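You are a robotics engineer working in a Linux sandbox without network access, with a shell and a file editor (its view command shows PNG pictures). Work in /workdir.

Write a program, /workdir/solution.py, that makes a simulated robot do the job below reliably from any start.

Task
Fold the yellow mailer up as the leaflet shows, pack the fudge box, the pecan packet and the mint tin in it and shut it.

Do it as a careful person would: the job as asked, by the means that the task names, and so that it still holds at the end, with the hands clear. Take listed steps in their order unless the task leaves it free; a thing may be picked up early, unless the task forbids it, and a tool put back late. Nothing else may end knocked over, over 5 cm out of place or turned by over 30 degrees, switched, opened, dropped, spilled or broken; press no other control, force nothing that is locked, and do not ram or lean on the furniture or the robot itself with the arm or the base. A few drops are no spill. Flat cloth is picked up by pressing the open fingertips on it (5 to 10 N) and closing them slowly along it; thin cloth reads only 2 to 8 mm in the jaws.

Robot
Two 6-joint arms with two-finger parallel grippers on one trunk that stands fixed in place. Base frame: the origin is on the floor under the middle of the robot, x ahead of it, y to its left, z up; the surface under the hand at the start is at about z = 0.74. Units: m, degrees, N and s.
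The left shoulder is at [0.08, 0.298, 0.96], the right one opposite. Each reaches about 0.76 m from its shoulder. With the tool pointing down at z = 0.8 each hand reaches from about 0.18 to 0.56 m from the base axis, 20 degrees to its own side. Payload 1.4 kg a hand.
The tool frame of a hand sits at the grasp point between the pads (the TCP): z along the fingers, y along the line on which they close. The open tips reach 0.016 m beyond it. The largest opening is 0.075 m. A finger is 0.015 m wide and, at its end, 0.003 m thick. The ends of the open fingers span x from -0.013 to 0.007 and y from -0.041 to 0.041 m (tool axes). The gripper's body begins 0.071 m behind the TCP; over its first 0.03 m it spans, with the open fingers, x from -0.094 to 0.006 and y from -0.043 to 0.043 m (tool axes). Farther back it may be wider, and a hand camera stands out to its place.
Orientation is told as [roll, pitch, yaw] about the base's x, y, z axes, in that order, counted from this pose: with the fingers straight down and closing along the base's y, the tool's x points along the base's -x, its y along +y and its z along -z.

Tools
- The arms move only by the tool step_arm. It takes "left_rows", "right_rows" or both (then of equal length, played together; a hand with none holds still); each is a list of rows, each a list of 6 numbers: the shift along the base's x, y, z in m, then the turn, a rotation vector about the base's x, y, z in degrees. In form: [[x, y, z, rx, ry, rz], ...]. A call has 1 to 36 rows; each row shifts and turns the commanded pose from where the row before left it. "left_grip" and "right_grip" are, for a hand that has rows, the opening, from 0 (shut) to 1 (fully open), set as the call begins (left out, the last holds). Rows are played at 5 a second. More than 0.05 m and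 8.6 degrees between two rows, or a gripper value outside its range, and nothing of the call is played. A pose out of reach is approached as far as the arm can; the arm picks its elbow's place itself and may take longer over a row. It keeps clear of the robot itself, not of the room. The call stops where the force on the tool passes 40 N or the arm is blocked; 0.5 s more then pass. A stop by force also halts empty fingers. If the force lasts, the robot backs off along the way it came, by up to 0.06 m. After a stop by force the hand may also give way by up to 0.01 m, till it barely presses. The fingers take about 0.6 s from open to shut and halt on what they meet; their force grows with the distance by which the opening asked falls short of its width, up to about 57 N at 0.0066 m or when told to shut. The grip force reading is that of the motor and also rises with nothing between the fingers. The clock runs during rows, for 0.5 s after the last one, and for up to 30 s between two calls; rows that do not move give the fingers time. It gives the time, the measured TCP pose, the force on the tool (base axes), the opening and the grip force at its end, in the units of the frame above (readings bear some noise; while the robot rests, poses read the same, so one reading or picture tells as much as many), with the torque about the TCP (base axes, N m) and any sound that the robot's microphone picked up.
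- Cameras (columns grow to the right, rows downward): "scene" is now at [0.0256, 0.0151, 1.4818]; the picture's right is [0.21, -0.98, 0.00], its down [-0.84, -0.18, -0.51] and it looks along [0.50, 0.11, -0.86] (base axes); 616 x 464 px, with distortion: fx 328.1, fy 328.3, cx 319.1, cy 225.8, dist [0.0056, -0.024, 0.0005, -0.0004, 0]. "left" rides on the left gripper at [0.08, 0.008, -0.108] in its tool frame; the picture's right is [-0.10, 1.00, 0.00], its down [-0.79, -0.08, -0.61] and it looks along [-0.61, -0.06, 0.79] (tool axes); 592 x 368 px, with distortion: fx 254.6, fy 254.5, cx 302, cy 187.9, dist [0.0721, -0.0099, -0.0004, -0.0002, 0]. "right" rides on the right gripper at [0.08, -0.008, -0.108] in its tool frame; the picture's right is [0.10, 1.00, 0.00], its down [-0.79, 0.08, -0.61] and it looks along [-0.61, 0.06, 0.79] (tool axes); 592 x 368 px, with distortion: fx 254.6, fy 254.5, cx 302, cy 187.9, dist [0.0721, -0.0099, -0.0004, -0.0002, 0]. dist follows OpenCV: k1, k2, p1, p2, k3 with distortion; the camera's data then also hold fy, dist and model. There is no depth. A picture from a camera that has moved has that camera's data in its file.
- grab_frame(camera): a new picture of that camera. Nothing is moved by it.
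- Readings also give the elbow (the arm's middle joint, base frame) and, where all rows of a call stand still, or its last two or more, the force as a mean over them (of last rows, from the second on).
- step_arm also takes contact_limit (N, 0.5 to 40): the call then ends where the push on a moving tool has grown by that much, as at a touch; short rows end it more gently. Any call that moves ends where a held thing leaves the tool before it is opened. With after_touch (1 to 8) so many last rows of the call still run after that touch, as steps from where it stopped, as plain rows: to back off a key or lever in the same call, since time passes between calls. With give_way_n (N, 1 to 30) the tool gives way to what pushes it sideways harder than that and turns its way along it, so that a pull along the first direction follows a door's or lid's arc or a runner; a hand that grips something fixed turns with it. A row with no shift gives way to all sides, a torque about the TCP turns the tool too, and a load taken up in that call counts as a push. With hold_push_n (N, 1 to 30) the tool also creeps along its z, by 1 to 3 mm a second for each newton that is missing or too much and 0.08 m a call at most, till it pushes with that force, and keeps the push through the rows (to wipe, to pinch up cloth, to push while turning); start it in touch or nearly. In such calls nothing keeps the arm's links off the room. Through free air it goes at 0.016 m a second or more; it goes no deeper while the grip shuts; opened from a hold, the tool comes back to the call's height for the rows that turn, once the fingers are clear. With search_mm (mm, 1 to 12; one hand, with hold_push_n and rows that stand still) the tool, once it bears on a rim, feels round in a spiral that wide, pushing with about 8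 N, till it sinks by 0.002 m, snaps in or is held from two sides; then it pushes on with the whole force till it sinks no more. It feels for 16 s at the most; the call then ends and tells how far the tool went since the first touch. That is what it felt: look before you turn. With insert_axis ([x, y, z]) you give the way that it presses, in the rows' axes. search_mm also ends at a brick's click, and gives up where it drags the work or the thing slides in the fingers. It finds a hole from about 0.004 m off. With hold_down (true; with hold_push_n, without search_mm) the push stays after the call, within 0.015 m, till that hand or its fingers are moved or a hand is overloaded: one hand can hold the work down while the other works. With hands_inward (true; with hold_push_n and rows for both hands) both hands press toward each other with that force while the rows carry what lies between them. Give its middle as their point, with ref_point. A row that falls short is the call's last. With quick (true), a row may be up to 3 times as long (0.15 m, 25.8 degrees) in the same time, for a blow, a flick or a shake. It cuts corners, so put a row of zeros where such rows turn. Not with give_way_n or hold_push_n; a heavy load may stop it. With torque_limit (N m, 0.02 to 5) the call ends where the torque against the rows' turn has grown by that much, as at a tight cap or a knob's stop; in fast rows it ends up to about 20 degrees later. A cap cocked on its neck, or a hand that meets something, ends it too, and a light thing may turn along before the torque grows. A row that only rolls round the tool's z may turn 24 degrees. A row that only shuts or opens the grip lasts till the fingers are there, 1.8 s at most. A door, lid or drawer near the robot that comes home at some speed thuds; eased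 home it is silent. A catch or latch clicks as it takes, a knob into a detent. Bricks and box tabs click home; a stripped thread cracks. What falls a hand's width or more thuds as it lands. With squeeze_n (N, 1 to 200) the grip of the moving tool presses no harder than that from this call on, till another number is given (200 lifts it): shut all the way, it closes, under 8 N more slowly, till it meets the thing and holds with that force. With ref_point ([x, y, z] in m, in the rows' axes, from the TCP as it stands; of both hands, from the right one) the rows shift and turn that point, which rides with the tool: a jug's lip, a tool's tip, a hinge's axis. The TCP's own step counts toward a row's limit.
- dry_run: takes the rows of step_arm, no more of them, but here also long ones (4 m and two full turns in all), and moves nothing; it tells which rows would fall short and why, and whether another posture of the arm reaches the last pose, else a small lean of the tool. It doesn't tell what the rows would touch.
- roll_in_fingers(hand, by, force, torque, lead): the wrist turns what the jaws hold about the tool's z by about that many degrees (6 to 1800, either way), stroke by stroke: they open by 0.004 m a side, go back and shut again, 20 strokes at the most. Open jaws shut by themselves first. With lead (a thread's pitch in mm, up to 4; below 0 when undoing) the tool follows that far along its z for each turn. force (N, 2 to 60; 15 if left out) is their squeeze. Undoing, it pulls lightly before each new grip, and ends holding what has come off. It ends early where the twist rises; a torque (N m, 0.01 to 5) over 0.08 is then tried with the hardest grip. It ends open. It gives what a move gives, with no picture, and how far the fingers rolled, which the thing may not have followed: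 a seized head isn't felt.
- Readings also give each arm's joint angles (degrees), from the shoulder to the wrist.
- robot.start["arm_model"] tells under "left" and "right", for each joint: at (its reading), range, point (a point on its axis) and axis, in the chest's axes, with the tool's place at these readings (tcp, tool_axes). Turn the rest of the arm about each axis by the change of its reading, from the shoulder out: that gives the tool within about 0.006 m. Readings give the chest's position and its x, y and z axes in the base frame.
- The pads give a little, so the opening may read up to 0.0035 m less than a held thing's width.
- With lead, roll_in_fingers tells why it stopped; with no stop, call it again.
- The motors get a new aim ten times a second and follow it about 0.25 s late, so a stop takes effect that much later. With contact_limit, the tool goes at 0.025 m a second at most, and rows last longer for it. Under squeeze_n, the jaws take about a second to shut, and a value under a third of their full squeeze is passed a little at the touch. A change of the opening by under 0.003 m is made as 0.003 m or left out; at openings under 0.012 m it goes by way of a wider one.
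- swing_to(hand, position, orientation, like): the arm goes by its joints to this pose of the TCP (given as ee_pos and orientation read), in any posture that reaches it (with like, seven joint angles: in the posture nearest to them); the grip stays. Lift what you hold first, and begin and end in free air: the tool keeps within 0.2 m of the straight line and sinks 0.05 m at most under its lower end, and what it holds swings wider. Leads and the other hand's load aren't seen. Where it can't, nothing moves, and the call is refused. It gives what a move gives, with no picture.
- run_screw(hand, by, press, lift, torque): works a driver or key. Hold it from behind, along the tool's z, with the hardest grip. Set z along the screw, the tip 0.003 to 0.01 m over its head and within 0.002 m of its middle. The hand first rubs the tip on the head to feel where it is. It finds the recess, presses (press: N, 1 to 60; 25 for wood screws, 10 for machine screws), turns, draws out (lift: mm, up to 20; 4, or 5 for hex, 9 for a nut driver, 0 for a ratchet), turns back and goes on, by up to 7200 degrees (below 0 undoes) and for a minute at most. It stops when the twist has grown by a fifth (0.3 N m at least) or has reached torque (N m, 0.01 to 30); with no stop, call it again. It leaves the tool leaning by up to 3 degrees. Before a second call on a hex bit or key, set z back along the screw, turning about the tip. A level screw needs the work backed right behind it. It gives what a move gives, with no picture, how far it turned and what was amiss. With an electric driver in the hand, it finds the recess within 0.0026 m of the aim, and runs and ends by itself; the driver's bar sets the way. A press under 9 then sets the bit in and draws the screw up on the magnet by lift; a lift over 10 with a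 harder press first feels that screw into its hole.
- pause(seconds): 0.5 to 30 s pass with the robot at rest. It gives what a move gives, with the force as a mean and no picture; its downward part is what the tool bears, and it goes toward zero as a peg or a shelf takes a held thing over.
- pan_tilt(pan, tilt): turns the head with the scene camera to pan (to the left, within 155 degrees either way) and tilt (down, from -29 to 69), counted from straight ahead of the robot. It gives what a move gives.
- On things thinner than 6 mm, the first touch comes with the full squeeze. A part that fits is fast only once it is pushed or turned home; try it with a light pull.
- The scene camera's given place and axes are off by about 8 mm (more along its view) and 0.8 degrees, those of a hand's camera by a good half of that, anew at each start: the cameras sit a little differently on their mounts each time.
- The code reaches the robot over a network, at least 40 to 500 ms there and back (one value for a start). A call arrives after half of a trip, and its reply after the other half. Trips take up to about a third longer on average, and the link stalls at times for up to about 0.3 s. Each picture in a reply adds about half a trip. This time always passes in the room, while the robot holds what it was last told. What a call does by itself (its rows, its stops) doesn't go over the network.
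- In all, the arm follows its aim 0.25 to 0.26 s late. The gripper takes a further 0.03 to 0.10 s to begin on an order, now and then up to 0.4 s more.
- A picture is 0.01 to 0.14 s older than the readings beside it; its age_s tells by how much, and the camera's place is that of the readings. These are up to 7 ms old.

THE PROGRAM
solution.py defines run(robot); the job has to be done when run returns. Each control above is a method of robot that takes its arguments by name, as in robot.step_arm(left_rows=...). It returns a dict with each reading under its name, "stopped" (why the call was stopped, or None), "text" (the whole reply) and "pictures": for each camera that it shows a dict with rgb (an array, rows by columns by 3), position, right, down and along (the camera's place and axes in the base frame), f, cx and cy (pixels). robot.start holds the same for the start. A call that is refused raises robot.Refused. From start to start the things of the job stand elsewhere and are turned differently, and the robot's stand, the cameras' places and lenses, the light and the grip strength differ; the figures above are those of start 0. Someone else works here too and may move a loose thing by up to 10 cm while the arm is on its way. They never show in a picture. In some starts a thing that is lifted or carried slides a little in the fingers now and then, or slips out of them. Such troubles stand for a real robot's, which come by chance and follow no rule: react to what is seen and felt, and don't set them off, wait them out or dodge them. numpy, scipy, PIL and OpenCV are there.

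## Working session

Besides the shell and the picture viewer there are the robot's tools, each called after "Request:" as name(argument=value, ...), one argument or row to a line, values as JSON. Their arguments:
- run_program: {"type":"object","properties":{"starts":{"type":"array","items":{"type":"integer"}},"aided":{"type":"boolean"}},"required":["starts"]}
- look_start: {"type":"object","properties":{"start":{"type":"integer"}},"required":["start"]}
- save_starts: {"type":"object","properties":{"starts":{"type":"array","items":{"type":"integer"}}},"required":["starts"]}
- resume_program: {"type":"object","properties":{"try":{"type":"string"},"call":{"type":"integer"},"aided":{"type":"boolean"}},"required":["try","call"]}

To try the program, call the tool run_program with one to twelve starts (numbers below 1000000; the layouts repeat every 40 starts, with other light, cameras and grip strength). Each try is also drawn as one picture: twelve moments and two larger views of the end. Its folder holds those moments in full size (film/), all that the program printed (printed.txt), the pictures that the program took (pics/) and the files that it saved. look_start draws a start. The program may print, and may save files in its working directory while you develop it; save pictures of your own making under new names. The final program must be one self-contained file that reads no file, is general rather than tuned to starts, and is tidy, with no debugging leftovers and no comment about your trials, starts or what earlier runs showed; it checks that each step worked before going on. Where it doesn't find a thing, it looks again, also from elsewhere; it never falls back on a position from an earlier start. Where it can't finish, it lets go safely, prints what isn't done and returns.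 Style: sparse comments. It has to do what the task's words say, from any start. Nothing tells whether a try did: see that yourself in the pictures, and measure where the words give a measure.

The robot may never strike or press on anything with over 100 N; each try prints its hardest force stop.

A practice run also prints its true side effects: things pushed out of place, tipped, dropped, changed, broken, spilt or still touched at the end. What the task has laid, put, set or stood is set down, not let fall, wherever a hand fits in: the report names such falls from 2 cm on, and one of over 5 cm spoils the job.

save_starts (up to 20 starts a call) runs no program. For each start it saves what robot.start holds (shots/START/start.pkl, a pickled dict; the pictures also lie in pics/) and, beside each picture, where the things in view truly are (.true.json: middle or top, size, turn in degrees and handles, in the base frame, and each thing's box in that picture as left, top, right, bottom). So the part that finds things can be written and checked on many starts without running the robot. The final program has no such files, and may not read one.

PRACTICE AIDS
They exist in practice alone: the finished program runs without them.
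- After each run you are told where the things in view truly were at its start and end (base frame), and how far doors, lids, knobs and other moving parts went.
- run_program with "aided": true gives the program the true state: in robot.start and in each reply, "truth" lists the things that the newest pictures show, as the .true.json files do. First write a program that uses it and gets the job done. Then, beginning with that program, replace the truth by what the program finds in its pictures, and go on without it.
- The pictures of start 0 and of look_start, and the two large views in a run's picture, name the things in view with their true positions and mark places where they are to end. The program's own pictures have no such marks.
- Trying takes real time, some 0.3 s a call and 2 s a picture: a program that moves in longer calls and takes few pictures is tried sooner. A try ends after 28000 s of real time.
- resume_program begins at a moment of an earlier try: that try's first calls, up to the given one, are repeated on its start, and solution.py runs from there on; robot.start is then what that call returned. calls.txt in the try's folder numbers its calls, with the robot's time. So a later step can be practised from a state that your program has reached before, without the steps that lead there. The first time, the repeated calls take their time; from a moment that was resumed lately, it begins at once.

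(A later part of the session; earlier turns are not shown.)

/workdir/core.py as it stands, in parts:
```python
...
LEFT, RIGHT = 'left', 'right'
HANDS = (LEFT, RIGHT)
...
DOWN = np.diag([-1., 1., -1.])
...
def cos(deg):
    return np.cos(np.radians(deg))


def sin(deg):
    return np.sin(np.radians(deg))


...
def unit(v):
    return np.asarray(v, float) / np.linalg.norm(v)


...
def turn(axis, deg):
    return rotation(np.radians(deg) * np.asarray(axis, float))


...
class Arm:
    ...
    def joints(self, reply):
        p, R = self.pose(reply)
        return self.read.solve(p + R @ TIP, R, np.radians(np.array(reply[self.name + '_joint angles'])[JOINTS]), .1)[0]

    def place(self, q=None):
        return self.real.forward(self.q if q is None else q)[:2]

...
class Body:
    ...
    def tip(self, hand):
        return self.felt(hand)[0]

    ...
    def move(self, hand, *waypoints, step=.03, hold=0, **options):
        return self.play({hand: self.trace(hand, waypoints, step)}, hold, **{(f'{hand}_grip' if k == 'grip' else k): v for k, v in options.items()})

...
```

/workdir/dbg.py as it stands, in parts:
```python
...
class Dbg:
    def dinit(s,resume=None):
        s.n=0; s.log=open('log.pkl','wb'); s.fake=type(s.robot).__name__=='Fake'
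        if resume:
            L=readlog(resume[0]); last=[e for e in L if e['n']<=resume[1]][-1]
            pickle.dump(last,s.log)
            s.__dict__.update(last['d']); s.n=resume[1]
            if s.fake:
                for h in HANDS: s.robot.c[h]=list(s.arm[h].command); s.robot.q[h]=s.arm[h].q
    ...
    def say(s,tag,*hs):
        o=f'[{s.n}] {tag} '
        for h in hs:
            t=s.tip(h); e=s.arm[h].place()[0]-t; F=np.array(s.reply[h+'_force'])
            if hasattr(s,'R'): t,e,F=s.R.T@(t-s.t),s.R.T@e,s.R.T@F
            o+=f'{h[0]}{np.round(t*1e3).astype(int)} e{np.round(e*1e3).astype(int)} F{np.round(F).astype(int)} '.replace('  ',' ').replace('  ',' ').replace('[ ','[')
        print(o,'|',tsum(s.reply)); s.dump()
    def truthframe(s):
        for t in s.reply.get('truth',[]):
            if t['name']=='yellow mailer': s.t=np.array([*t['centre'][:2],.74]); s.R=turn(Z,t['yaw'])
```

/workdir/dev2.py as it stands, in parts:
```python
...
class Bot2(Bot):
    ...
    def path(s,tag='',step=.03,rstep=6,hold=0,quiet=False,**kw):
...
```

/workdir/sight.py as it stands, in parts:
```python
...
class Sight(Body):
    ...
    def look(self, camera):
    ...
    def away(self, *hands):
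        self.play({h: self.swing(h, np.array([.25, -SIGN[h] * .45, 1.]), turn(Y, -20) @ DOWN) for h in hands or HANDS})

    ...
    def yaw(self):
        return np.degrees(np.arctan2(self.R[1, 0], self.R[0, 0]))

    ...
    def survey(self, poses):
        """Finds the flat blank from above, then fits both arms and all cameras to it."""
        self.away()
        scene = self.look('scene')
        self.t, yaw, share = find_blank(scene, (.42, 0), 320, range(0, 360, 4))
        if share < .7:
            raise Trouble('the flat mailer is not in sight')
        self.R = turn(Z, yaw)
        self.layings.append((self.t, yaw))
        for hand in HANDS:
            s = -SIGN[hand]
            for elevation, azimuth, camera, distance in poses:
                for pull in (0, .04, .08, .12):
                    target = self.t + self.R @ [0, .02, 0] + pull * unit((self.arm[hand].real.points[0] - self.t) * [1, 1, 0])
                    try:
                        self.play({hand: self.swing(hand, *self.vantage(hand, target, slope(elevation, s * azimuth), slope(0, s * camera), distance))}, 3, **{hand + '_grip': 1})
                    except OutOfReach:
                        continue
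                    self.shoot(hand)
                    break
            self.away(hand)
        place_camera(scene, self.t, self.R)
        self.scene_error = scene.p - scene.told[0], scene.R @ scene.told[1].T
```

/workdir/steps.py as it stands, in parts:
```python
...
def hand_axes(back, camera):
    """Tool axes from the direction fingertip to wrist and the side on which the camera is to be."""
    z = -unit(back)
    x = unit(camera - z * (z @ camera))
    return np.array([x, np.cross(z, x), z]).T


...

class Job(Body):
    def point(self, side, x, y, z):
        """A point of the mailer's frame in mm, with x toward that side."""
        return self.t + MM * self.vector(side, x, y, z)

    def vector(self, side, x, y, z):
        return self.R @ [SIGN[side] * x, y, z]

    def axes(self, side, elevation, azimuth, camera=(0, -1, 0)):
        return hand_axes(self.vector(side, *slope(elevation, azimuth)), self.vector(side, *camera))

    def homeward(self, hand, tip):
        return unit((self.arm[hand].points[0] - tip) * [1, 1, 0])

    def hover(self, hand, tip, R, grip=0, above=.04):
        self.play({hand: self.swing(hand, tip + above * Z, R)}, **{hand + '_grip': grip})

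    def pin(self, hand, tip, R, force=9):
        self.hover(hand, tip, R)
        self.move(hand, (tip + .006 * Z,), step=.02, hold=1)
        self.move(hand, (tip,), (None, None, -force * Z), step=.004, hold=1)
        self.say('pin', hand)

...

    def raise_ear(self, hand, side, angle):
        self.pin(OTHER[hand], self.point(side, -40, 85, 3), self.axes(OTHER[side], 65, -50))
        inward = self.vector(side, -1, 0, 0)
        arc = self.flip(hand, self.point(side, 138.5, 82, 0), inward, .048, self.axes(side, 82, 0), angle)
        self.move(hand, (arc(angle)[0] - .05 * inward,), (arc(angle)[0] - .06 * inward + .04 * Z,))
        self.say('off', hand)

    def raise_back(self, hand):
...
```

```bash
cd /workdir && cat > solution.py <<'E'
import sys; sys.path.insert(0,'/workdir')
from dbg import *
from sight import *
class B(Dbg,Sight):
    def adjust(s):
        a={h:s.arm[h].place()[0] for h in HANDS}; super().adjust(); h=s.shots[-1]['hand']
        print('adj',h,len(s.shots[-1]['tips']),((s.arm[h].place()[0]-a[h])*1e3).round(1),s.t,round(s.yaw(),1))
def run(robot):
    b=B(robot); b.dinit()
    b.survey([(55,90,180,.13),(75,150,120,.1),(55,135,230,.11),(70,110,70,.11),(40,80,170,.14)])
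    for h in HANDS: e=b.error[h]; print(h,np.degrees(e[:6]).round(1),(e[6:9]*1e3).round(1),np.degrees(e[9:12]).round(1),(e[12:15]*1e3).round(1))
    print(b.scene_error[0]); b.look('scene'); b.say('done')
E
python3 fake.py | tail -8
```

```text
adj right 1 [ 0.  0. -0.] [0.4125 0.1165 0.74  ] -87.2
adj right 1 [ 0.  0. -0.] [0.4125 0.1166 0.74  ] -87.2
adj right 1 [ 0.  0. -0.] [0.4125 0.1166 0.74  ] -87.2
left [-0.7  0.9  0.  -1.5 -0.1  2.7] [ 0.3 -0.8 -0.7] [0.1 0.1 0. ] [-6.2  4.6  5.3]
right [ 1.2  0.5 -0.6 -4.   0.3  1.6] [-0.6  0.8 -1.1] [-0.1 -0.1  0.1] [-3.9 -4.6  5.6]
[ 0.1425 -0.0073  0.1607]
[25] done  | 
ok t 52.5
```

Request:
run_program(
  starts=[0],
  aided=true,
)

```text
start 0: the program ran to its end; ended at 60 s after 25 calls; force stops 0; side effects: none; picture: runs/023_start0/film.png
truly, at the start (base frame, m): yellow mailer middle [0.4, 0.108, 0.741], turned -89.0 degrees; fudge box middle [0.301, 0.407, 0.749], turned -158.0 degrees; yellow mailer inside top [0.404, 0.108, 0.743], turned -89.0 degrees; pecan packet middle [0.553, 0.327, 0.748], turned -106.0 degrees; mint tin middle [0.438, -0.321, 0.748], turned 178.0 degrees; yellow mailer right front ear middle [0.317, -0.007, 0.741], turned to -0.0 degrees (shut 90.0, open 0.0); yellow mailer left front ear middle [0.313, 0.22, 0.741], turned to -0.0 degrees (shut 90.0, open 0.0); yellow mailer right outer wall middle [0.402, -0.018, 0.741], turned to -0.0 degrees (shut 90.0, open 0.0); yellow mailer front wall middle [0.314, 0.106, 0.741], turned to 0.0 degrees (shut 90.0, open 0.0); yellow mailer right wall top middle [0.403, -0.054, 0.741], turned to 0.0 degrees (shut 90.0, open 0.0); yellow mailer left wall top middle [0.398, 0.27, 0.741], turned to 0.0 degrees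 (shut 90.0, open 0.0); yellow mailer right inner wall middle [0.403, -0.089, 0.741], turned to 0.0 degrees (shut 90.0, open 0.0); yellow mailer left inner wall middle [0.397, 0.305, 0.741], turned to 0.0 degrees (shut 90.0, open 0.0); yellow mailer left outer wall middle [0.398, 0.234, 0.741], turned to -0.0 degrees (shut 90.0, open 0.0); yellow mailer left back ear middle [0.483, 0.223, 0.741], turned to 0.0 degrees (shut 90.0, open 0.0); yellow mailer right back ear middle [0.487, -0.004, 0.741], turned to 0.0 degrees (shut 90.0, open 0.0)
truly, at the end (base frame, m): yellow mailer middle [0.4, 0.108, 0.741], turned -89.0 degrees; fudge box middle [0.301, 0.407, 0.749], turned -158.0 degrees; yellow mailer inside top [0.404, 0.108, 0.743], turned -89.0 degrees; pecan packet middle [0.553, 0.327, 0.748], turned -106.0 degrees; mint tin middle [0.438, -0.321, 0.748], turned 178.0 degrees; yellow mailer left inner wall middle [0.397, 0.305, 0.741], turned to 0.0 degrees (shut 90.0, open 0.0); yellow mailer left wall top middle [0.398, 0.27, 0.741], turned to 0.0 degrees (shut 90.0, open 0.0); yellow mailer left front ear middle [0.313, 0.22, 0.741], turned to -0.0 degrees (shut 90.0, open 0.0); yellow mailer left outer wall middle [0.398, 0.234, 0.741], turned to -0.0 degrees (shut 90.0, open 0.0); yellow mailer left back ear middle [0.483, 0.223, 0.741], turned to 0.0 degrees (shut 90.0, open 0.0); yellow mailer front wall middle [0.314, 0.106, 0.741], turned to 0.0 degrees (shut 90.0, open 0.0)
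truly, parts that move: yellow mailer right front ear turns from 90 (shut) to 0 (open) degrees: -0 at the start, -0 to -0 on the way, -0 at the end; yellow mailer left front ear turns from 90 (shut) to 0 (open) degrees: -0 at the start, -0 to -0 on the way, -0 at the end; yellow mailer right outer wall turns from 90 (shut) to 0 (open) degrees: -0 at the start, -0 to -0 on the way, -0 at the end; yellow mailer front wall turns from 90 (shut) to 0 (open) degrees: 0 at the start, 0 to 0 on the way, 0 at the end; yellow mailer right wall top turns from 90 (shut) to 0 (open) degrees: 0 at the start, 0 to 0 on the way, 0 at the end; yellow mailer left wall top turns from 90 (shut) to 0 (open) degrees: 0 at the start, 0 to 0 on the way, 0 at the end; yellow mailer right inner wall turns from 90 (shut) to 0 (open) degrees: 0 at the start, 0 to 0 on the way, 0 at the end; yellow mailer left inner wall turns from 90 (shut) to 0 (open) degrees: 0 at the start, 0 to 0 on the way, 0 at the end
adj left 1 [-0.3  4.7 -9.6] [0.3998 0.1133 0.74  ] -89.5
adj left 2 [-2.8  0.5 12. ] [0.4011 0.111  0.74  ] -89.3
adj left 2 [-0.9 -0.7  0.3] [0.4018 0.1107 0.74  ] -89.0
adj left 2 [-0.8  0.1  0.2] [0.4004 0.1108 0.74  ] -88.8
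adj left 1 [ 1.9  0.6 -1.3] [0.4021 0.1102 0.74  ] -88.9
adj right 1 [ 4.1 15.2  2. ] [0.4079 0.1173 0.74  ] -87.4
adj right 2 [-1.4 -0.4  3.2] [0.4089 0.1192 0.74  ] -87.1
adj right 2 [-0.8  0.1 -0.1] [0.4087 0.1195 0.74  ] -87.2
adj right 2 [-0.4 -0.9  0.1] [0.4078 0.1183 0.74  ] -87.5
adj right 1 [-0.9 -0.3  0.4] [0.4074 0.118  0.74  ] -87.6
left [-1.7 -1.   0.5  0.1 -0.   0.9] [0.5 0.1 0.9] [0.4 0.2 0.1] [-11.2   1.9  13.4]
right [ 1.2 -0.8  0.7 -3.6 -0.3  1.8] [-0.7 -0.2  0.2] [-0.6 -0.3  0.1] [-5.5 -3.3  8.7]
[ 0.0057 -0.0007  0.0028]
[25] done  | M[0.4, 0.108, 0.741] y-89 t0
```

```bash
cd /workdir && python3 - <<'E'
s=open('dbg.py').read()
a=s.index("    def truthframe")
s=s[:a]+'''    def truthpose(s):
        for t in s.reply.get('truth',[]):
            if t['name']=='yellow mailer': return np.array([*t['centre'][:2],.74]),turn(Z,t['yaw'])
    def setgauge(s):
        if s.truthpose(): t,R=s.truthpose(); G=s.R@R.T; s.gauge=(s.t-G@t,G)
    def truthframe(s):
        if s.truthpose(): t,R=s.truthpose(); s.t,s.R=s.gauge[0]+s.gauge[1]@t,s.gauge[1]@R
'''
open('dbg.py','w').write(s)
s=open('steps.py').read()
a=s.index("class Job(Body)")
s="from sight import *\n\n\n"+s[a:].replace("class Job(Body)","class Job(Sight)").replace("self.arm[hand].points[0]","self.arm[hand].real.points[0]")
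open('steps.py','w').write(s)
E
cat > solution.py <<'E'
import sys; sys.path.insert(0,'/workdir')
from dbg import *
from steps import *
class B(Dbg,Job): pass
def run(robot):
    b=B(robot); b.dinit(('023',25)); b.setgauge()
    h=LEFT
    b.pin(RIGHT,b.point(h,-40,85,3),b.axes(RIGHT,65,-50))
    inward=b.vector(h,-1,0,0); edge=b.point(h,138.3,82,0)
    for el,fz,f in ((82,2,3),(82,2,5),(70,2,3)):
        R=b.axes(h,el,0); start=edge-.01*inward
        b.hover(h,start,R); b.move(h,(start+.006*Z,),step=.02,hold=2)
        b.move(h,(start-.002*Z,None,-fz*Z),step=.003,hold=1); b.say('down',h)
        b.move(h,(edge-.001*Z+.001*inward,None,f*inward-fz*Z),step=.004,hold=1); b.say('edge',h); b.look(h)
        t=b.tip(h)
        for z in (0,.003,.006,.010,.016):
            b.move(h,(t+z*Z+(.002+z*z/.096)*inward,None,f*inward),hold=1); b.say(f'up {z}',h)
        b.look(h)
        b.move(h,(t+.02*Z-.02*inward,None,0*Z))
E
python3 fake.py | tail -1
```

```text
ok t 39.499999999999986
```

Request:
resume_program(
  try="023_start0",
  call=25,
  aided=true,
)

```text
start 0: the program ran to its end; ended at 105 s after 39 calls; force stops 0; side effects: care box back is still touched; picture: runs/024_start0/film.png
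truly, at the start (base frame, m): yellow mailer middle [0.4, 0.108, 0.741], turned -89.0 degrees; fudge box middle [0.301, 0.407, 0.749], turned -158.0 degrees; yellow mailer inside top [0.404, 0.108, 0.743], turned -89.0 degrees; pecan packet middle [0.553, 0.327, 0.748], turned -106.0 degrees; mint tin middle [0.438, -0.321, 0.748], turned 178.0 degrees; yellow mailer right front ear middle [0.317, -0.007, 0.741], turned to -0.0 degrees (shut 90.0, open 0.0); yellow mailer left front ear middle [0.313, 0.22, 0.741], turned to -0.0 degrees (shut 90.0, open 0.0); yellow mailer right outer wall middle [0.402, -0.018, 0.741], turned to -0.0 degrees (shut 90.0, open 0.0); yellow mailer front wall middle [0.314, 0.106, 0.741], turned to 0.0 degrees (shut 90.0, open 0.0); yellow mailer right wall top middle [0.403, -0.054, 0.741], turned to 0.0 degrees (shut 90.0, open 0.0); yellow mailer left wall top middle [0.398, 0.27, 0.741], turned to 0.0 degrees (shut 90.0, open 0.0); yellow mailer right inner wall middle [0.403, -0.089, 0.741], turned to 0.0 degrees (shut 90.0, open 0.0); yellow mailer left inner wall middle [0.397, 0.305, 0.741], turned to 0.0 degrees (shut 90.0, open 0.0); yellow mailer left outer wall middle [0.398, 0.234, 0.741], turned to -0.0 degrees (shut 90.0, open 0.0); yellow mailer left back ear middle [0.483, 0.223, 0.741], turned to 0.0 degrees (shut 90.0, open 0.0); yellow mailer right back ear middle [0.487, -0.004, 0.741], turned to 0.0 degrees (shut 90.0, open 0.0)
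truly, at the end (base frame, m): yellow mailer middle [0.401, 0.108, 0.742], turned -89.0 degrees; fudge box middle [0.301, 0.407, 0.749], turned -158.0 degrees; yellow mailer inside top [0.405, 0.108, 0.743], turned -89.0 degrees; pecan packet middle [0.553, 0.327, 0.748], turned -106.0 degrees; yellow mailer back wall middle [0.487, 0.11, 0.741], turned to 0.0 degrees (shut 90.0, open 0.0); yellow mailer left back ear middle [0.484, 0.224, 0.741], turned to 0.0 degrees (shut 90.0, open 0.0); yellow mailer right back ear middle [0.488, -0.004, 0.742], turned to 0.1 degrees (shut 90.0, open 0.0); yellow mailer left wall top middle [0.398, 0.27, 0.742], turned to -0.0 degrees (shut 90.0, open 0.0); yellow mailer left inner wall middle [0.397, 0.305, 0.742], turned to -0.0 degrees (shut 90.0, open 0.0); yellow mailer left outer wall middle [0.399, 0.234, 0.742], turned to 0.0 degrees (shut 90.0, open 0.0); yellow mailer lid middle [0.572, 0.111, 0.741], turned to 0.0 degrees (shut 90.0, open 0.0); yellow mailer right outer wall middle [0.403, -0.018, 0.742], turned to 0.0 degrees (shut 90.0, open 0.0); yellow mailer left lid wing middle [0.57, 0.217, 0.742], turned to 0.0 degrees (shut 90.0, open 0.0); yellow mailer right lid wing middle [0.574, 0.005, 0.742], turned to 0.0 degrees (shut 90.0, open 0.0); yellow mailer right wall top middle [0.404, -0.054, 0.742], turned to -0.0 degrees (shut 90.0, open 0.0); yellow mailer front wall middle [0.315, 0.107, 0.742], turned to -0.0 degrees (shut 90.0, open 0.0)
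truly, parts that move: yellow mailer right front ear turns from 90 (shut) to 0 (open) degrees: -0 at the start, -0 to -0 on the way, -0 at the end; yellow mailer left front ear turns from 90 (shut) to 0 (open) degrees: -0 at the start, -0 to -0 on the way, -0 at the end; yellow mailer right outer wall turns from 90 (shut) to 0 (open) degrees: -0 at the start, -0 to -0 on the way, 0 at the end; yellow mailer front wall turns from 90 (shut) to 0 (open) degrees: 0 at the start, 0 to 0 on the way, -0 at the end; yellow mailer right wall top turns from 90 (shut) to 0 (open) degrees: 0 at the start, 0 to 0 on the way, -0 at the end; yellow mailer left wall top turns from 90 (shut) to 0 (open) degrees: 0 at the start, 0 to 0 on the way, -0 at the end; yellow mailer right inner wall turns from 90 (shut) to 0 (open) degrees: 0 at the start, 0 to 0 on the way, -0 at the end; yellow mailer left inner wall turns from 90 (shut) to 0 (open) degrees: 0 at the start, 0 to 0 on the way, -0 at the end
[28] pin r[40 80 7] e[0 5 -4] F[2 -3 14]  | M[0.401, 0.108, 0.742] y-89 t0 
[31] down l[-146 80 3] e[-2 2 -5] F[-1 1 7]  | M[0.401, 0.108, 0.742] y-89 t0 
[32] edge l[-142 80 4] e[5 2 -5] F[-4 -2 5]  | M[0.401, 0.108, 0.742] y-89 t0 
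[34] up 0 l[-142 79 5] e[2 0 -1] F[-2 2 2]  | M[0.401, 0.108, 0.742] y-89 t0 
[35] up 0.003 l[-142 79 5] e[2 1 1] F[-2 0 -1]  | M[0.401, 0.108, 0.742] y-89 t0 
[36] up 0.006 l[-142 79 6] e[2 1 4] F[-2 0 0]  | M[0.401, 0.108, 0.742] y-89 t0 
[37] up 0.01 l[-142 79 8] e[3 1 6] F[-3 1 -2]  | M[0.401, 0.108, 0.742] y-89 t0 lbe=2 
[38] up 0.016 l[-141 79 13] e[3 1 7] F[-4 1 -1]  | M[0.401, 0.108, 0.742] y-89 t0 lbe=8 
[43] down l[-149 78 3] e[0 4 -5] F[-1 -2 6]  | M[0.401, 0.108, 0.742] y-89 t0 
[44] edge l[-140 79 4] e[3 3 -5] F[-6 -2 5]  | M[0.401, 0.108, 0.742] y-89 t0 
[46] up 0 l[-140 79 5] e[2 0 -1] F[-5 2 2]  | M[0.401, 0.108, 0.742] y-89 t0 
[47] up 0.003 l[-140 79 5] e[2 0 1] F[-5 3 1]  | M[0.401, 0.108, 0.742] y-89 t0 
[48] up 0.006 l[-140 79 6] e[3 0 4] F[-6 1 0]  | M[0.401, 0.108, 0.742] y-89 t0 
[49] up 0.01 l[-140 79 8] e[4 0 6] F[-5 1 0]  | M[0.401, 0.108, 0.742] y-89 t0 lbe=3 
[50] up 0.016 l[-139 79 13] e[4 0 6] F[-5 0 0]  | M[0.401, 0.108, 0.742] y-89 t0 lbe=9 
[55] down l[-150 77 4] e[2 5 -6] F[-1 -1 5]  | M[0.401, 0.108, 0.742] y-89 t0 
[56] edge l[-141 80 5] e[4 2 -6] F[-5 2 3]  | M[0.401, 0.108, 0.742] y-89 t0 
[58] up 0 l[-141 79 5] e[2 1 -1] F[-2 3 1]  | M[0.401, 0.108, 0.742] y-89 t0 
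[59] up 0.003 l[-141 79 6] e[2 1 2] F[-3 1 0]  | M[0.401, 0.108, 0.742] y-89 t0 
[60] up 0.006 l[-141 79 6] e[2 1 5] F[-3 1 -1]  | M[0.401, 0.108, 0.742] y-89 t0 
[61] up 0.01 l[-140 79 10] e[3 1 5] F[-3 -1 -1]  | M[0.401, 0.108, 0.742] y-89 t0 lbe=4 
[62] up 0.016 l[-140 79 15] e[4 1 6] F[-5 0 -1]  | M[0.401, 0.108, 0.742] y-89 t0 lbe=10
```

```bash
cd /workdir && python3 - <<'E'
s=open('steps.py').read()
a=s.index("    def pin(self"); b=s.index("    def raise_ear")
new='''    def touch(self, hand, tip, R, force):
        """Sets the fingertips down at that point and presses."""
        self.hover(hand, tip, R)
        self.move(hand, (tip + .007 * Z,), step=.02, hold=1)
        self.move(hand, (tip - .004 * Z, None, -2 * Z), (None, None, -force * Z), step=.004, hold=1)
        self.say('touch', hand)

    def pin(self, hand, tip, R, force=8):
        self.touch(hand, tip, R, force)

    def unpin(self, hand, up=.05):
        self.arm[hand].q = self.arm[hand].joints(self.reply)
        self.move(hand, (None, None, 0 * Z), (self.tip(hand) + up * Z,))

    def flip(self, hand, edge, inward, radius, R, angle):
        """Raises a flat panel by its edge; returns the way of the fingertip as a function of the angle."""
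        self.touch(hand, edge - .011 * inward, R, 2)
        start = self.tip(hand)
        home = self.homeward(hand, edge)
        way = unit(inward - home * min(0, home @ inward))
        goal = start + way * ((edge - start) @ inward + .001) / (way @ inward)
        self.move(hand, (start - .001 * Z, None, -2 * Z), (goal - .001 * Z, None, 2 * way - 2 * Z), (None, None, 3 * inward - 2 * Z), step=.004, hold=1)
        self.say('edge', hand)
        hinge = self.tip(hand) + radius * inward

        def arc(a):
            r = radius - .002 - .012 * np.clip((a - 45) / 35, 0, 1)
            out, up = Z * sin(a) - inward * cos(a), Z * cos(a) + inward * sin(a)
            return hinge + r * out, None, -3 * out * np.clip((80 - a) / 35, 0, 1) + 1.5 * up
        self.move(hand, *map(arc, np.linspace(3, 40, 6)), step=.01)
        self.say('40', hand)
        self.move(hand, *map(arc, np.linspace(48, angle, int((angle - 48) / 9) + 2)), step=.01, hold=1)
        self.say('flipped', hand)
        return arc

'''
s=s[:a]+new+s[b:]
s=s.replace("self.axes(side, 82, 0), angle)","self.axes(side, 76, 0), angle)").replace("self.move(hand, (arc(angle)[0] - .05 * inward,), (","self.move(hand, (arc(angle)[0] - .05 * inward, None, 0 * Z), (")
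open('steps.py','w').write(s)
E
cat > solution.py <<'E'
import sys; sys.path.insert(0,'/workdir')
from dbg import *
from steps import *
class B(Dbg,Job): pass
def run(robot):
    b=B(robot); b.dinit(('023',25)); b.setgauge()
    h=LEFT
    b.raise_ear(h,LEFT,100); b.unpin(RIGHT); b.truthframe()
    b.hover(RIGHT,np.array([.3,-.3,.85]),turn(Y,-20)@DOWN)
    p=b.point(h,100,85,18); R=b.axes(h,90,0)
    b.hover(h,p,R,grip=1,above=.05)
    b.move(h,(p,),step=.02,hold=1); b.look(h)
    b.move(h,(p,),grip=0,hold=3); b.say('pinch',h); print(b.reply['left_grip_width'])
    p=b.point(h,90,85,18); d=np.array([.38,0,.74])-b.t
    b.move(h,(p+.004*Z,),(p+d+.004*Z,),(p+d,),step=.015,hold=2); b.say('moved',h)
    b.move(h,(None,),grip=.8,hold=2); b.move(h,(p+d+.06*Z,)); b.say('rel',h)
    b.truthframe()
    if b.fake: b.t=np.array([.38,0,.74])
    b.away(); b.look('scene'); b.say('away')
    b.raise_back(h)
E
python3 fake.py | tail -1
```

```text
ok t 70.7
```

Request:
resume_program(
  try="023_start0",
  call=25,
  aided=true,
)

```text
start 0: the program ran to its end; ended at 137 s after 36 calls; force stops 0; side effects: care box is still touched; picture: runs/025_start0/film.png
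truly, at the start (base frame, m): yellow mailer middle [0.4, 0.108, 0.741], turned -89.0 degrees; fudge box middle [0.301, 0.407, 0.749], turned -158.0 degrees; yellow mailer inside top [0.404, 0.108, 0.743], turned -89.0 degrees; pecan packet middle [0.553, 0.327, 0.748], turned -106.0 degrees; mint tin middle [0.438, -0.321, 0.748], turned 178.0 degrees; yellow mailer right front ear middle [0.317, -0.007, 0.741], turned to -0.0 degrees (shut 90.0, open 0.0); yellow mailer left front ear middle [0.313, 0.22, 0.741], turned to -0.0 degrees (shut 90.0, open 0.0); yellow mailer right outer wall middle [0.402, -0.018, 0.741], turned to -0.0 degrees (shut 90.0, open 0.0); yellow mailer front wall middle [0.314, 0.106, 0.741], turned to 0.0 degrees (shut 90.0, open 0.0); yellow mailer right wall top middle [0.403, -0.054, 0.741], turned to 0.0 degrees (shut 90.0, open 0.0); yellow mailer left wall top middle [0.398, 0.27, 0.741], turned to 0.0 degrees (shut 90.0, open 0.0); yellow mailer right inner wall middle [0.403, -0.089, 0.741], turned to 0.0 degrees (shut 90.0, open 0.0); yellow mailer left inner wall middle [0.397, 0.305, 0.741], turned to 0.0 degrees (shut 90.0, open 0.0); yellow mailer left outer wall middle [0.398, 0.234, 0.741], turned to -0.0 degrees (shut 90.0, open 0.0); yellow mailer left back ear middle [0.483, 0.223, 0.741], turned to 0.0 degrees (shut 90.0, open 0.0); yellow mailer right back ear middle [0.487, -0.004, 0.741], turned to 0.0 degrees (shut 90.0, open 0.0)
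truly, at the end (base frame, m): yellow mailer middle [0.404, 0.104, 0.741], turned -93.0 degrees; fudge box middle [0.301, 0.407, 0.749], turned -158.0 degrees; yellow mailer inside top [0.408, 0.104, 0.743], turned -93.0 degrees; pecan packet middle [0.553, 0.327, 0.748], turned -106.0 degrees; yellow mailer right outer wall middle [0.398, -0.022, 0.742], turned to 0.0 degrees (shut 90.0, open 0.0); yellow mailer right front ear middle [0.314, -0.006, 0.742], turned to 0.0 degrees (shut 90.0, open 0.0); yellow mailer front wall middle [0.318, 0.108, 0.742], turned to 0.1 degrees (shut 90.0, open 0.0); yellow mailer left inner wall middle [0.414, 0.301, 0.742], turned to -0.0 degrees (shut 90.0, open 0.0); yellow mailer right wall top middle [0.396, -0.058, 0.742], turned to -0.0 degrees (shut 90.0, open 0.0); yellow mailer left wall top middle [0.413, 0.265, 0.742], turned to -0.0 degrees (shut 90.0, open 0.0); yellow mailer right back ear middle [0.484, -0.014, 0.742], turned to 0.0 degrees (shut 90.0, open 0.0); yellow mailer left back ear middle [0.495, 0.213, 0.742], turned to -0.0 degrees (shut 90.0, open 0.0); yellow mailer back wall middle [0.491, 0.099, 0.742], turned to -0.0 degrees (shut 90.0, open 0.0); yellow mailer left outer wall middle [0.411, 0.23, 0.742], turned to 0.0 degrees (shut 90.0, open 0.0); yellow mailer right inner wall middle [0.395, -0.093, 0.742], turned to -0.0 degrees (shut 90.0, open 0.0); yellow mailer left lid wing middle [0.581, 0.201, 0.742], turned to 0.0 degrees (shut 90.0, open 0.0)
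truly, parts that move: yellow mailer right front ear turns from 90 (shut) to 0 (open) degrees: -0 at the start, -0 to -0 on the way, 0 at the end; yellow mailer left front ear turns from 90 (shut) to 0 (open) degrees: -0 at the start, -0 to 0.2 on the way, 0.2 at the end; yellow mailer right outer wall turns from 90 (shut) to 0 (open) degrees: -0 at the start, -0 to -0 on the way, 0 at the end; yellow mailer front wall turns from 90 (shut) to 0 (open) degrees: 0 at the start, 0 to 0.1 on the way, 0.1 at the end; yellow mailer right wall top turns from 90 (shut) to 0 (open) degrees: 0 at the start, 0 to 0 on the way, -0 at the end; yellow mailer left wall top turns from 90 (shut) to 0 (open) degrees: 0 at the start, 0 to 0 on the way, -0 at the end; yellow mailer right inner wall turns from 90 (shut) to 0 (open) degrees: 0 at the start, 0 to 0 on the way, -0 at the end; yellow mailer left inner wall turns from 90 (shut) to 0 (open) degrees: 0 at the start, 0 to 0 on the way, -0 at the end
[28] touch r[40 79 7] e[0 6 -8] F[2 -3 14]  | M[0.401, 0.108, 0.741] y-89 t0 
[31] touch l[-146 81 3] e[-4 1 -7] F[0 -1 7]  | M[0.401, 0.108, 0.742] y-89 t0 
[32] edge l[-141 81 5] e[3 -1 -2] F[-4 3 3]  | M[0.401, 0.108, 0.742] y-89 t0 
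[33] 40 l[-111 77 29] e[-17 4 5] F[1 -1 -2]  | M[0.401, 0.108, 0.742] y-89 t0 
[34] flipped l[-77 79 35] e[-10 2 3] F[-1 -2 0]  | M[0.401, 0.108, 0.742] y-89 t0 
[35] off l[-144 85 77] e[-3 -4 1] F[0 0 0]  | M[0.401, 0.108, 0.742] y-89 t0 
[41] pinch l[-99 83 15] e[-1 2 3] F[-1 0 0]  | M[0.401, 0.108, 0.742] y-89 t0 
0.0
[42] moved l[27 51 19] e[0 1 -1] F[0 -1 1]  | M[0.401, 0.108, 0.742] y-89 t0 
[44] rel l[28 56 75] e[-2 -4 3] F[0 1 0]  | M[0.401, 0.108, 0.742] y-89 t0 
[46] away  | M[0.401, 0.108, 0.742] y-89 t0 
[49] touch r[50 -26 4] e[5 1 -5] F[3 -2 11]  | M[0.401, 0.108, 0.741] y-89 t0 
[52] under l[-119 104 9] e[7 -10 -5] F[-4 2 3]  | M[0.405, 0.105, 0.741] y-92 t0 
[53] hook l[-91 97 9] e[-3 -3 -9] F[-3 1 2]  | M[0.404, 0.104, 0.741] y-93 t0 
[54] back 20 l[-78 89 12] e[-7 4 0] F[-1 1 -2] r[51 -26 4] e[4 1 -5] F[2 -2 12]  | M[0.404, 0.104, 0.741] y-93 t0 
[55] back 50 l[-81 86 30] e[3 -3 0] F[0 -1 0] r[51 -26 4] e[4 1 -5] F[3 -1 12]  | M[0.404, 0.104, 0.741] y-93 t0 
[56] back 80 l[-79 67 40] e[1 -2 1] F[1 -1 1] r[51 -25 4] e[4 0 -5] F[3 -1 11]  | M[0.404, 0.104, 0.741] y-93 t0 
[57] back 110 l[-77 40 36] e[-1 4 5] F[-1 2 -1] r[51 -25 4] e[4 0 -5] F[3 -1 11]  | M[0.404, 0.104, 0.741] y-93 t0 
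[58] back 136 l[-77 25 28] e[-1 3 4] F[0 2 -2] r[51 -25 4] e[4 0 -5] F[2 -1 11]  | M[0.404, 0.104, 0.741] y-93 t0 
[59] dwell  | M[0.404, 0.104, 0.741] y-93 t0 
[61] free  | M[0.404, 0.104, 0.741] y-93 t0
```

```bash
cd /workdir && cat > solution.py <<'E'
import sys; sys.path.insert(0,'/workdir')
from dbg import *
from steps import *
class B(Dbg,Job): pass
def run(robot):
    b=B(robot); b.dinit(('025',32))
    h=LEFT
    inward=b.vector(h,-1,0,0); radius=.048
    hinge = b.tip(h) + radius * inward
    def arc(a):
            r = radius - .002 - .012 * np.clip((a - 45) / 35, 0, 1)
            out, up = Z * sin(a) - inward * cos(a), Z * cos(a) + inward * sin(a)
            return hinge + r * out, None, -3 * out * np.clip((80 - a) / 35, 0, 1) + 1.5 * up
    for a in (3,7,11,15,20,25,30,35,40,45,50,60,70):
        b.move(h,arc(a),step=.01); b.say(f'a {a}',h)
        if a in (11,20,30): b.look(h)
E
python3 fake.py | tail -1
```

```text
ok t 9.3
```

Request:
resume_program(
  try="025_start0",
  call=32,
  aided=true,
)

```text
start 0: the program ran to its end; ended at 87 s after 16 calls; force stops 0; side effects: care box back is still touched; picture: runs/026_start0/film.png
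truly, at the start (base frame, m): yellow mailer middle [0.4, 0.108, 0.741], turned -89.0 degrees; fudge box middle [0.301, 0.407, 0.749], turned -158.0 degrees; yellow mailer inside top [0.404, 0.108, 0.743], turned -89.0 degrees; pecan packet middle [0.553, 0.327, 0.748], turned -106.0 degrees; mint tin middle [0.438, -0.321, 0.748], turned 178.0 degrees; yellow mailer right front ear middle [0.317, -0.007, 0.741], turned to -0.0 degrees (shut 90.0, open 0.0); yellow mailer left front ear middle [0.313, 0.22, 0.741], turned to -0.0 degrees (shut 90.0, open 0.0); yellow mailer right outer wall middle [0.402, -0.018, 0.741], turned to -0.0 degrees (shut 90.0, open 0.0); yellow mailer front wall middle [0.314, 0.106, 0.741], turned to 0.0 degrees (shut 90.0, open 0.0); yellow mailer right wall top middle [0.403, -0.054, 0.741], turned to 0.0 degrees (shut 90.0, open 0.0); yellow mailer left wall top middle [0.398, 0.27, 0.741], turned to 0.0 degrees (shut 90.0, open 0.0); yellow mailer right inner wall middle [0.403, -0.089, 0.741], turned to 0.0 degrees (shut 90.0, open 0.0); yellow mailer left inner wall middle [0.397, 0.305, 0.741], turned to 0.0 degrees (shut 90.0, open 0.0); yellow mailer left outer wall middle [0.398, 0.234, 0.741], turned to -0.0 degrees (shut 90.0, open 0.0); yellow mailer left back ear middle [0.483, 0.223, 0.741], turned to 0.0 degrees (shut 90.0, open 0.0); yellow mailer right back ear middle [0.487, -0.004, 0.741], turned to 0.0 degrees (shut 90.0, open 0.0)
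truly, at the end (base frame, m): yellow mailer middle [0.401, 0.108, 0.742], turned -89.0 degrees; fudge box middle [0.301, 0.407, 0.749], turned -158.0 degrees; yellow mailer inside top [0.405, 0.108, 0.743], turned -89.0 degrees; pecan packet middle [0.553, 0.327, 0.748], turned -106.0 degrees; yellow mailer back wall middle [0.488, 0.11, 0.741], turned to 0.0 degrees (shut 90.0, open 0.0); yellow mailer left back ear middle [0.484, 0.224, 0.741], turned to 0.0 degrees (shut 90.0, open 0.0); yellow mailer right back ear middle [0.488, -0.004, 0.742], turned to 0.0 degrees (shut 90.0, open 0.0); yellow mailer left outer wall middle [0.399, 0.234, 0.742], turned to 0.0 degrees (shut 90.0, open 0.0); yellow mailer left lid wing middle [0.57, 0.217, 0.742], turned to 0.0 degrees (shut 90.0, open 0.0); yellow mailer lid middle [0.572, 0.112, 0.741], turned to 0.0 degrees (shut 90.0, open 0.0); yellow mailer left wall top middle [0.398, 0.27, 0.742], turned to -0.0 degrees (shut 90.0, open 0.0); yellow mailer right outer wall middle [0.403, -0.018, 0.742], turned to 0.0 degrees (shut 90.0, open 0.0); yellow mailer right lid wing middle [0.574, 0.006, 0.742], turned to 0.0 degrees (shut 90.0, open 0.0); yellow mailer left inner wall middle [0.397, 0.305, 0.742], turned to -0.0 degrees (shut 90.0, open 0.0); yellow mailer right wall top middle [0.404, -0.053, 0.742], turned to -0.0 degrees (shut 90.0, open 0.0); yellow mailer front wall middle [0.315, 0.107, 0.742], turned to -0.0 degrees (shut 90.0, open 0.0)
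truly, parts that move: yellow mailer right front ear turns from 90 (shut) to 0 (open) degrees: -0 at the start, -0 to -0 on the way, 0 at the end; yellow mailer left front ear turns from 90 (shut) to 0 (open) degrees: -0 at the start, -0 to -0 on the way, -0 at the end; yellow mailer right outer wall turns from 90 (shut) to 0 (open) degrees: -0 at the start, -0 to -0 on the way, 0 at the end; yellow mailer front wall turns from 90 (shut) to 0 (open) degrees: 0 at the start, 0 to 0 on the way, -0 at the end; yellow mailer right wall top turns from 90 (shut) to 0 (open) degrees: 0 at the start, 0 to 0 on the way, -0 at the end; yellow mailer left wall top turns from 90 (shut) to 0 (open) degrees: 0 at the start, 0 to 0 on the way, -0 at the end; yellow mailer right inner wall turns from 90 (shut) to 0 (open) degrees: 0 at the start, 0 to 0 on the way, -0 at the end; yellow mailer left inner wall turns from 90 (shut) to 0 (open) degrees: 0 at the start, 0 to 0 on the way, -0 at the end
[33] a 3 l[-141 81 9] e[2 0 -2] F[-3 0 -1]  | M[0.401, 0.108, 0.742] y-89 t0 lbe=4 
[34] a 7 l[-141 81 10] e[2 0 0] F[-3 0 -1]  | M[0.401, 0.108, 0.742] y-89 t0 lbe=5 
[35] a 11 l[-141 81 11] e[2 0 2] F[-5 0 -1]  | M[0.401, 0.108, 0.742] y-89 t0 lbe=6 
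[37] a 15 l[-140 81 11] e[3 1 5] F[-5 1 0]  | M[0.401, 0.108, 0.742] y-89 t0 lbe=6 
[38] a 20 l[-140 81 15] e[3 0 5] F[-5 1 -1]  | M[0.401, 0.108, 0.742] y-89 t0 lbe=11 
[40] a 25 l[-116 78 23] e[-19 3 1] F[0 -1 -1]  | M[0.401, 0.108, 0.742] y-89 t0 
[41] a 30 l[-115 78 26] e[-18 3 2] F[0 0 0]  | M[0.401, 0.108, 0.742] y-89 t0 
[43] a 35 l[-115 77 26] e[-16 4 5] F[0 0 -1]  | M[0.401, 0.108, 0.742] y-89 t0 
[44] a 40 l[-112 76 28] e[-16 5 6] F[-1 1 0]  | M[0.401, 0.108, 0.742] y-89 t0 
[45] a 45 l[-110 77 31] e[-15 4 6] F[0 0 -1]  | M[0.401, 0.108, 0.742] y-89 t0 
[46] a 50 l[-106 78 34] e[-15 3 4] F[-1 1 0]  | M[0.401, 0.108, 0.742] y-89 t0 
[47] a 60 l[-100 78 37] e[-14 3 3] F[0 1 -1]  | M[0.401, 0.108, 0.742] y-89 t0 
[48] a 70 l[-94 77 37] e[-12 4 3] F[0 0 0]  | M[0.401, 0.108, 0.742] y-89 t0
```

```bash
cd /workdir && cat > solution.py <<'E'
import sys; sys.path.insert(0,'/workdir')
from dbg import *
from steps import *
class B(Dbg,Job):
    def flip2(s,hand,edge,inward,radius,camera,tilt,grip,f):
        R=hand_axes(Z*cos(tilt)-inward*sin(tilt),camera)
        off=R[:,1]*np.sign(R[:,1]@inward)*(.0375*grip if grip else -.003)
        p=edge-.011*inward+off
        s.hover(hand,p,R,grip=grip); s.move(hand,(p+.007*Z,),step=.02,hold=1)
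        s.move(hand,(p-.004*Z,None,-2*Z),step=.004,hold=1)
        start=s.tip(hand); home=s.homeward(hand,edge); way=unit(inward-home*min(0,home@inward))
        goal=start+way*((edge+off-start)@inward+.001)/(way@inward)
        s.move(hand,(start-.001*Z,None,-2*Z),(goal-.001*Z,None,2*way-2*Z),(None,None,f*inward-2*Z),step=.004,hold=1); s.say('edge',hand)
        hinge=s.tip(hand)+radius*inward
        def arc(a):
            r=radius-.002-.012*np.clip((a-45)/35,0,1); out,up=Z*sin(a)-inward*cos(a),Z*cos(a)+inward*sin(a)
            return hinge+r*out,None,-f*out*np.clip((80-a)/35,0,1)+1*up
        for A in ((3,8,13),(18,23),(28,34),(40,46)):
            s.move(hand,*map(arc,A),step=.01); s.say(f'a{A[-1]}',hand)
        s.move(hand,(s.tip(hand)-.03*inward,None,0*Z),(s.tip(hand)-.03*inward+.04*Z,)); s.say('off')
def run(robot):
    b=B(robot); b.dinit(('025',28))
    k=0 if b.fake else int(os.getcwd().split('/')[-1][:3])-27
    tilt,grip,f=[(6,1,4),(15,1,4),(2,0,4)][k]; print(tilt,grip,f)
    b.flip2(LEFT,b.point(LEFT,138.3,82,0),b.vector(LEFT,-1,0,0),.048,b.vector(LEFT,0,-1,0),tilt,grip,f)
    b.unpin(RIGHT); b.away(); b.pin(LEFT,b.point(LEFT,50,-20,3),b.axes(LEFT,60,20))
    b.flip2(RIGHT,b.point(RIGHT,50,-119,0),b.vector(LEFT,0,1,0),.065,b.vector(RIGHT,1,0,0),tilt,grip,f)
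E
python3 fake.py | tail -1
```

```text
ok t 40.699999999999996
```

Request:
resume_program(
  try="025_start0",
  call=28,
  aided=true,
)

```text
start 0: the program ran to its end; ended at 110 s after 23 calls; force stops 0; side effects: care box is still touched; picture: runs/027_start0/film.png
truly, at the start (base frame, m): yellow mailer middle [0.4, 0.108, 0.741], turned -89.0 degrees; fudge box middle [0.301, 0.407, 0.749], turned -158.0 degrees; yellow mailer inside top [0.404, 0.108, 0.743], turned -89.0 degrees; pecan packet middle [0.553, 0.327, 0.748], turned -106.0 degrees; mint tin middle [0.438, -0.321, 0.748], turned 178.0 degrees; yellow mailer right front ear middle [0.317, -0.007, 0.741], turned to -0.0 degrees (shut 90.0, open 0.0); yellow mailer left front ear middle [0.313, 0.22, 0.741], turned to -0.0 degrees (shut 90.0, open 0.0); yellow mailer right outer wall middle [0.402, -0.018, 0.741], turned to -0.0 degrees (shut 90.0, open 0.0); yellow mailer front wall middle [0.314, 0.106, 0.741], turned to 0.0 degrees (shut 90.0, open 0.0); yellow mailer right wall top middle [0.403, -0.054, 0.741], turned to 0.0 degrees (shut 90.0, open 0.0); yellow mailer left wall top middle [0.398, 0.27, 0.741], turned to 0.0 degrees (shut 90.0, open 0.0); yellow mailer right inner wall middle [0.403, -0.089, 0.741], turned to 0.0 degrees (shut 90.0, open 0.0); yellow mailer left inner wall middle [0.397, 0.305, 0.741], turned to 0.0 degrees (shut 90.0, open 0.0); yellow mailer left outer wall middle [0.398, 0.234, 0.741], turned to -0.0 degrees (shut 90.0, open 0.0); yellow mailer left back ear middle [0.483, 0.223, 0.741], turned to 0.0 degrees (shut 90.0, open 0.0); yellow mailer right back ear middle [0.487, -0.004, 0.741], turned to 0.0 degrees (shut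 90.0, open 0.0)
truly, at the end (base frame, m): yellow mailer middle [0.402, 0.108, 0.741], turned -88.0 degrees; fudge box middle [0.301, 0.407, 0.749], turned -158.0 degrees; yellow mailer inside top [0.406, 0.108, 0.743], turned -88.0 degrees; pecan packet middle [0.553, 0.327, 0.748], turned -106.0 degrees; yellow mailer left outer wall middle [0.398, 0.234, 0.741], turned to 0.0 degrees (shut 90.0, open 0.0); yellow mailer left front ear middle [0.314, 0.219, 0.742], turned to 0.0 degrees (shut 90.0, open 0.0); yellow mailer front wall middle [0.316, 0.106, 0.742], turned to 0.8 degrees (shut 90.0, open 0.0); yellow mailer left wall top middle [0.397, 0.27, 0.742], turned to -0.0 degrees (shut 90.0, open 0.0); yellow mailer right front ear middle [0.321, -0.008, 0.742], turned to 0.0 degrees (shut 90.0, open 0.0); yellow mailer left back ear middle [0.484, 0.224, 0.745], turned to 8.1 degrees (shut 90.0, open 0.0); yellow mailer back wall middle [0.489, 0.111, 0.742], turned to 0.0 degrees (shut 90.0, open 0.0); yellow mailer right outer wall middle [0.406, -0.018, 0.742], turned to 0.1 degrees (shut 90.0, open 0.0); yellow mailer left inner wall middle [0.396, 0.305, 0.742], turned to -0.0 degrees (shut 90.0, open 0.0); yellow mailer right wall top middle [0.407, -0.054, 0.742], turned to -0.0 degrees (shut 90.0, open 0.0); yellow mailer right inner wall middle [0.408, -0.089, 0.742], turned to -0.0 degrees (shut 90.0, open 0.0); yellow mailer right back ear middle [0.491, -0.003, 0.742], turned to 0.1 degrees (shut 90.0, open 0.0)
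truly, parts that move: yellow mailer right front ear turns from 90 (shut) to 0 (open) degrees: -0 at the start, -0 to -0 on the way, 0 at the end; yellow mailer left front ear turns from 90 (shut) to 0 (open) degrees: -0 at the start, -0 to -0 on the way, 0 at the end; yellow mailer right outer wall turns from 90 (shut) to 0 (open) degrees: -0 at the start, -0 to 0.1 on the way, 0.1 at the end; yellow mailer front wall turns from 90 (shut) to 0 (open) degrees: 0 at the start, 0 to 0.8 on the way, 0.8 at the end; yellow mailer right wall top turns from 90 (shut) to 0 (open) degrees: 0 at the start, 0 to 0 on the way, -0 at the end; yellow mailer left wall top turns from 90 (shut) to 0 (open) degrees: 0 at the start, 0 to 0 on the way, -0 at the end; yellow mailer right inner wall turns from 90 (shut) to 0 (open) degrees: 0 at the start, 0 to 0 on the way, -0 at the end; yellow mailer left inner wall turns from 90 (shut) to 0 (open) degrees: 0 at the start, 0 to 0 on the way, -0 at the end
6 1 4
[32] edge l[-101 79 8] e[1 0 -2] F[-4 2 2]  | M[0.401, 0.108, 0.742] y-89 t0 
[33] a13 l[-101 79 13] e[3 0 6] F[-5 1 -1]  | M[0.401, 0.108, 0.742] y-89 t0 lbe=4 
[34] a23 l[-100 79 19] e[4 0 7] F[-4 2 -1]  | M[0.401, 0.108, 0.742] y-89 t0 lbe=12 
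[35] a34 l[-98 79 24] e[7 0 10] F[-5 1 0]  | M[0.401, 0.108, 0.742] y-89 t0 lbe=18 
[36] a46 l[-95 79 32] e[10 0 9] F[-5 0 1]  | M[0.401, 0.108, 0.742] y-89 t0 lbe=28 
[37] off  | M[0.401, 0.108, 0.742] y-89 t0 lbe=8 
[42] touch l[-50 -26 5] e[0 6 -6] F[-2 1 13]  | M[0.401, 0.108, 0.741] y-89 t0 lbe=8 
[46] edge r[54 -81 8] e[6 0 -1] F[-2 -3 4]  | M[0.401, 0.108, 0.741] y-89 t0 lbe=8 
[47] a13 r[49 -53 28] e[5 -25 -6] F[0 0 0]  | M[0.402, 0.108, 0.741] y-88 t0 lbe=8 
[48] a23 r[53 -51 29] e[1 -23 3] F[0 -1 -1]  | M[0.402, 0.108, 0.741] y-88 t0 lbe=8 
[49] a34 r[54 -46 37] e[0 -22 6] F[0 0 0]  | M[0.402, 0.108, 0.741] y-88 t0 lbe=8 
[50] a46 r[54 -39 50] e[0 -21 3] F[2 -1 0]  | M[0.402, 0.108, 0.741] y-88 t0 lbe=8 
[51] off  | M[0.402, 0.108, 0.741] y-88 t0 lbe=8
```

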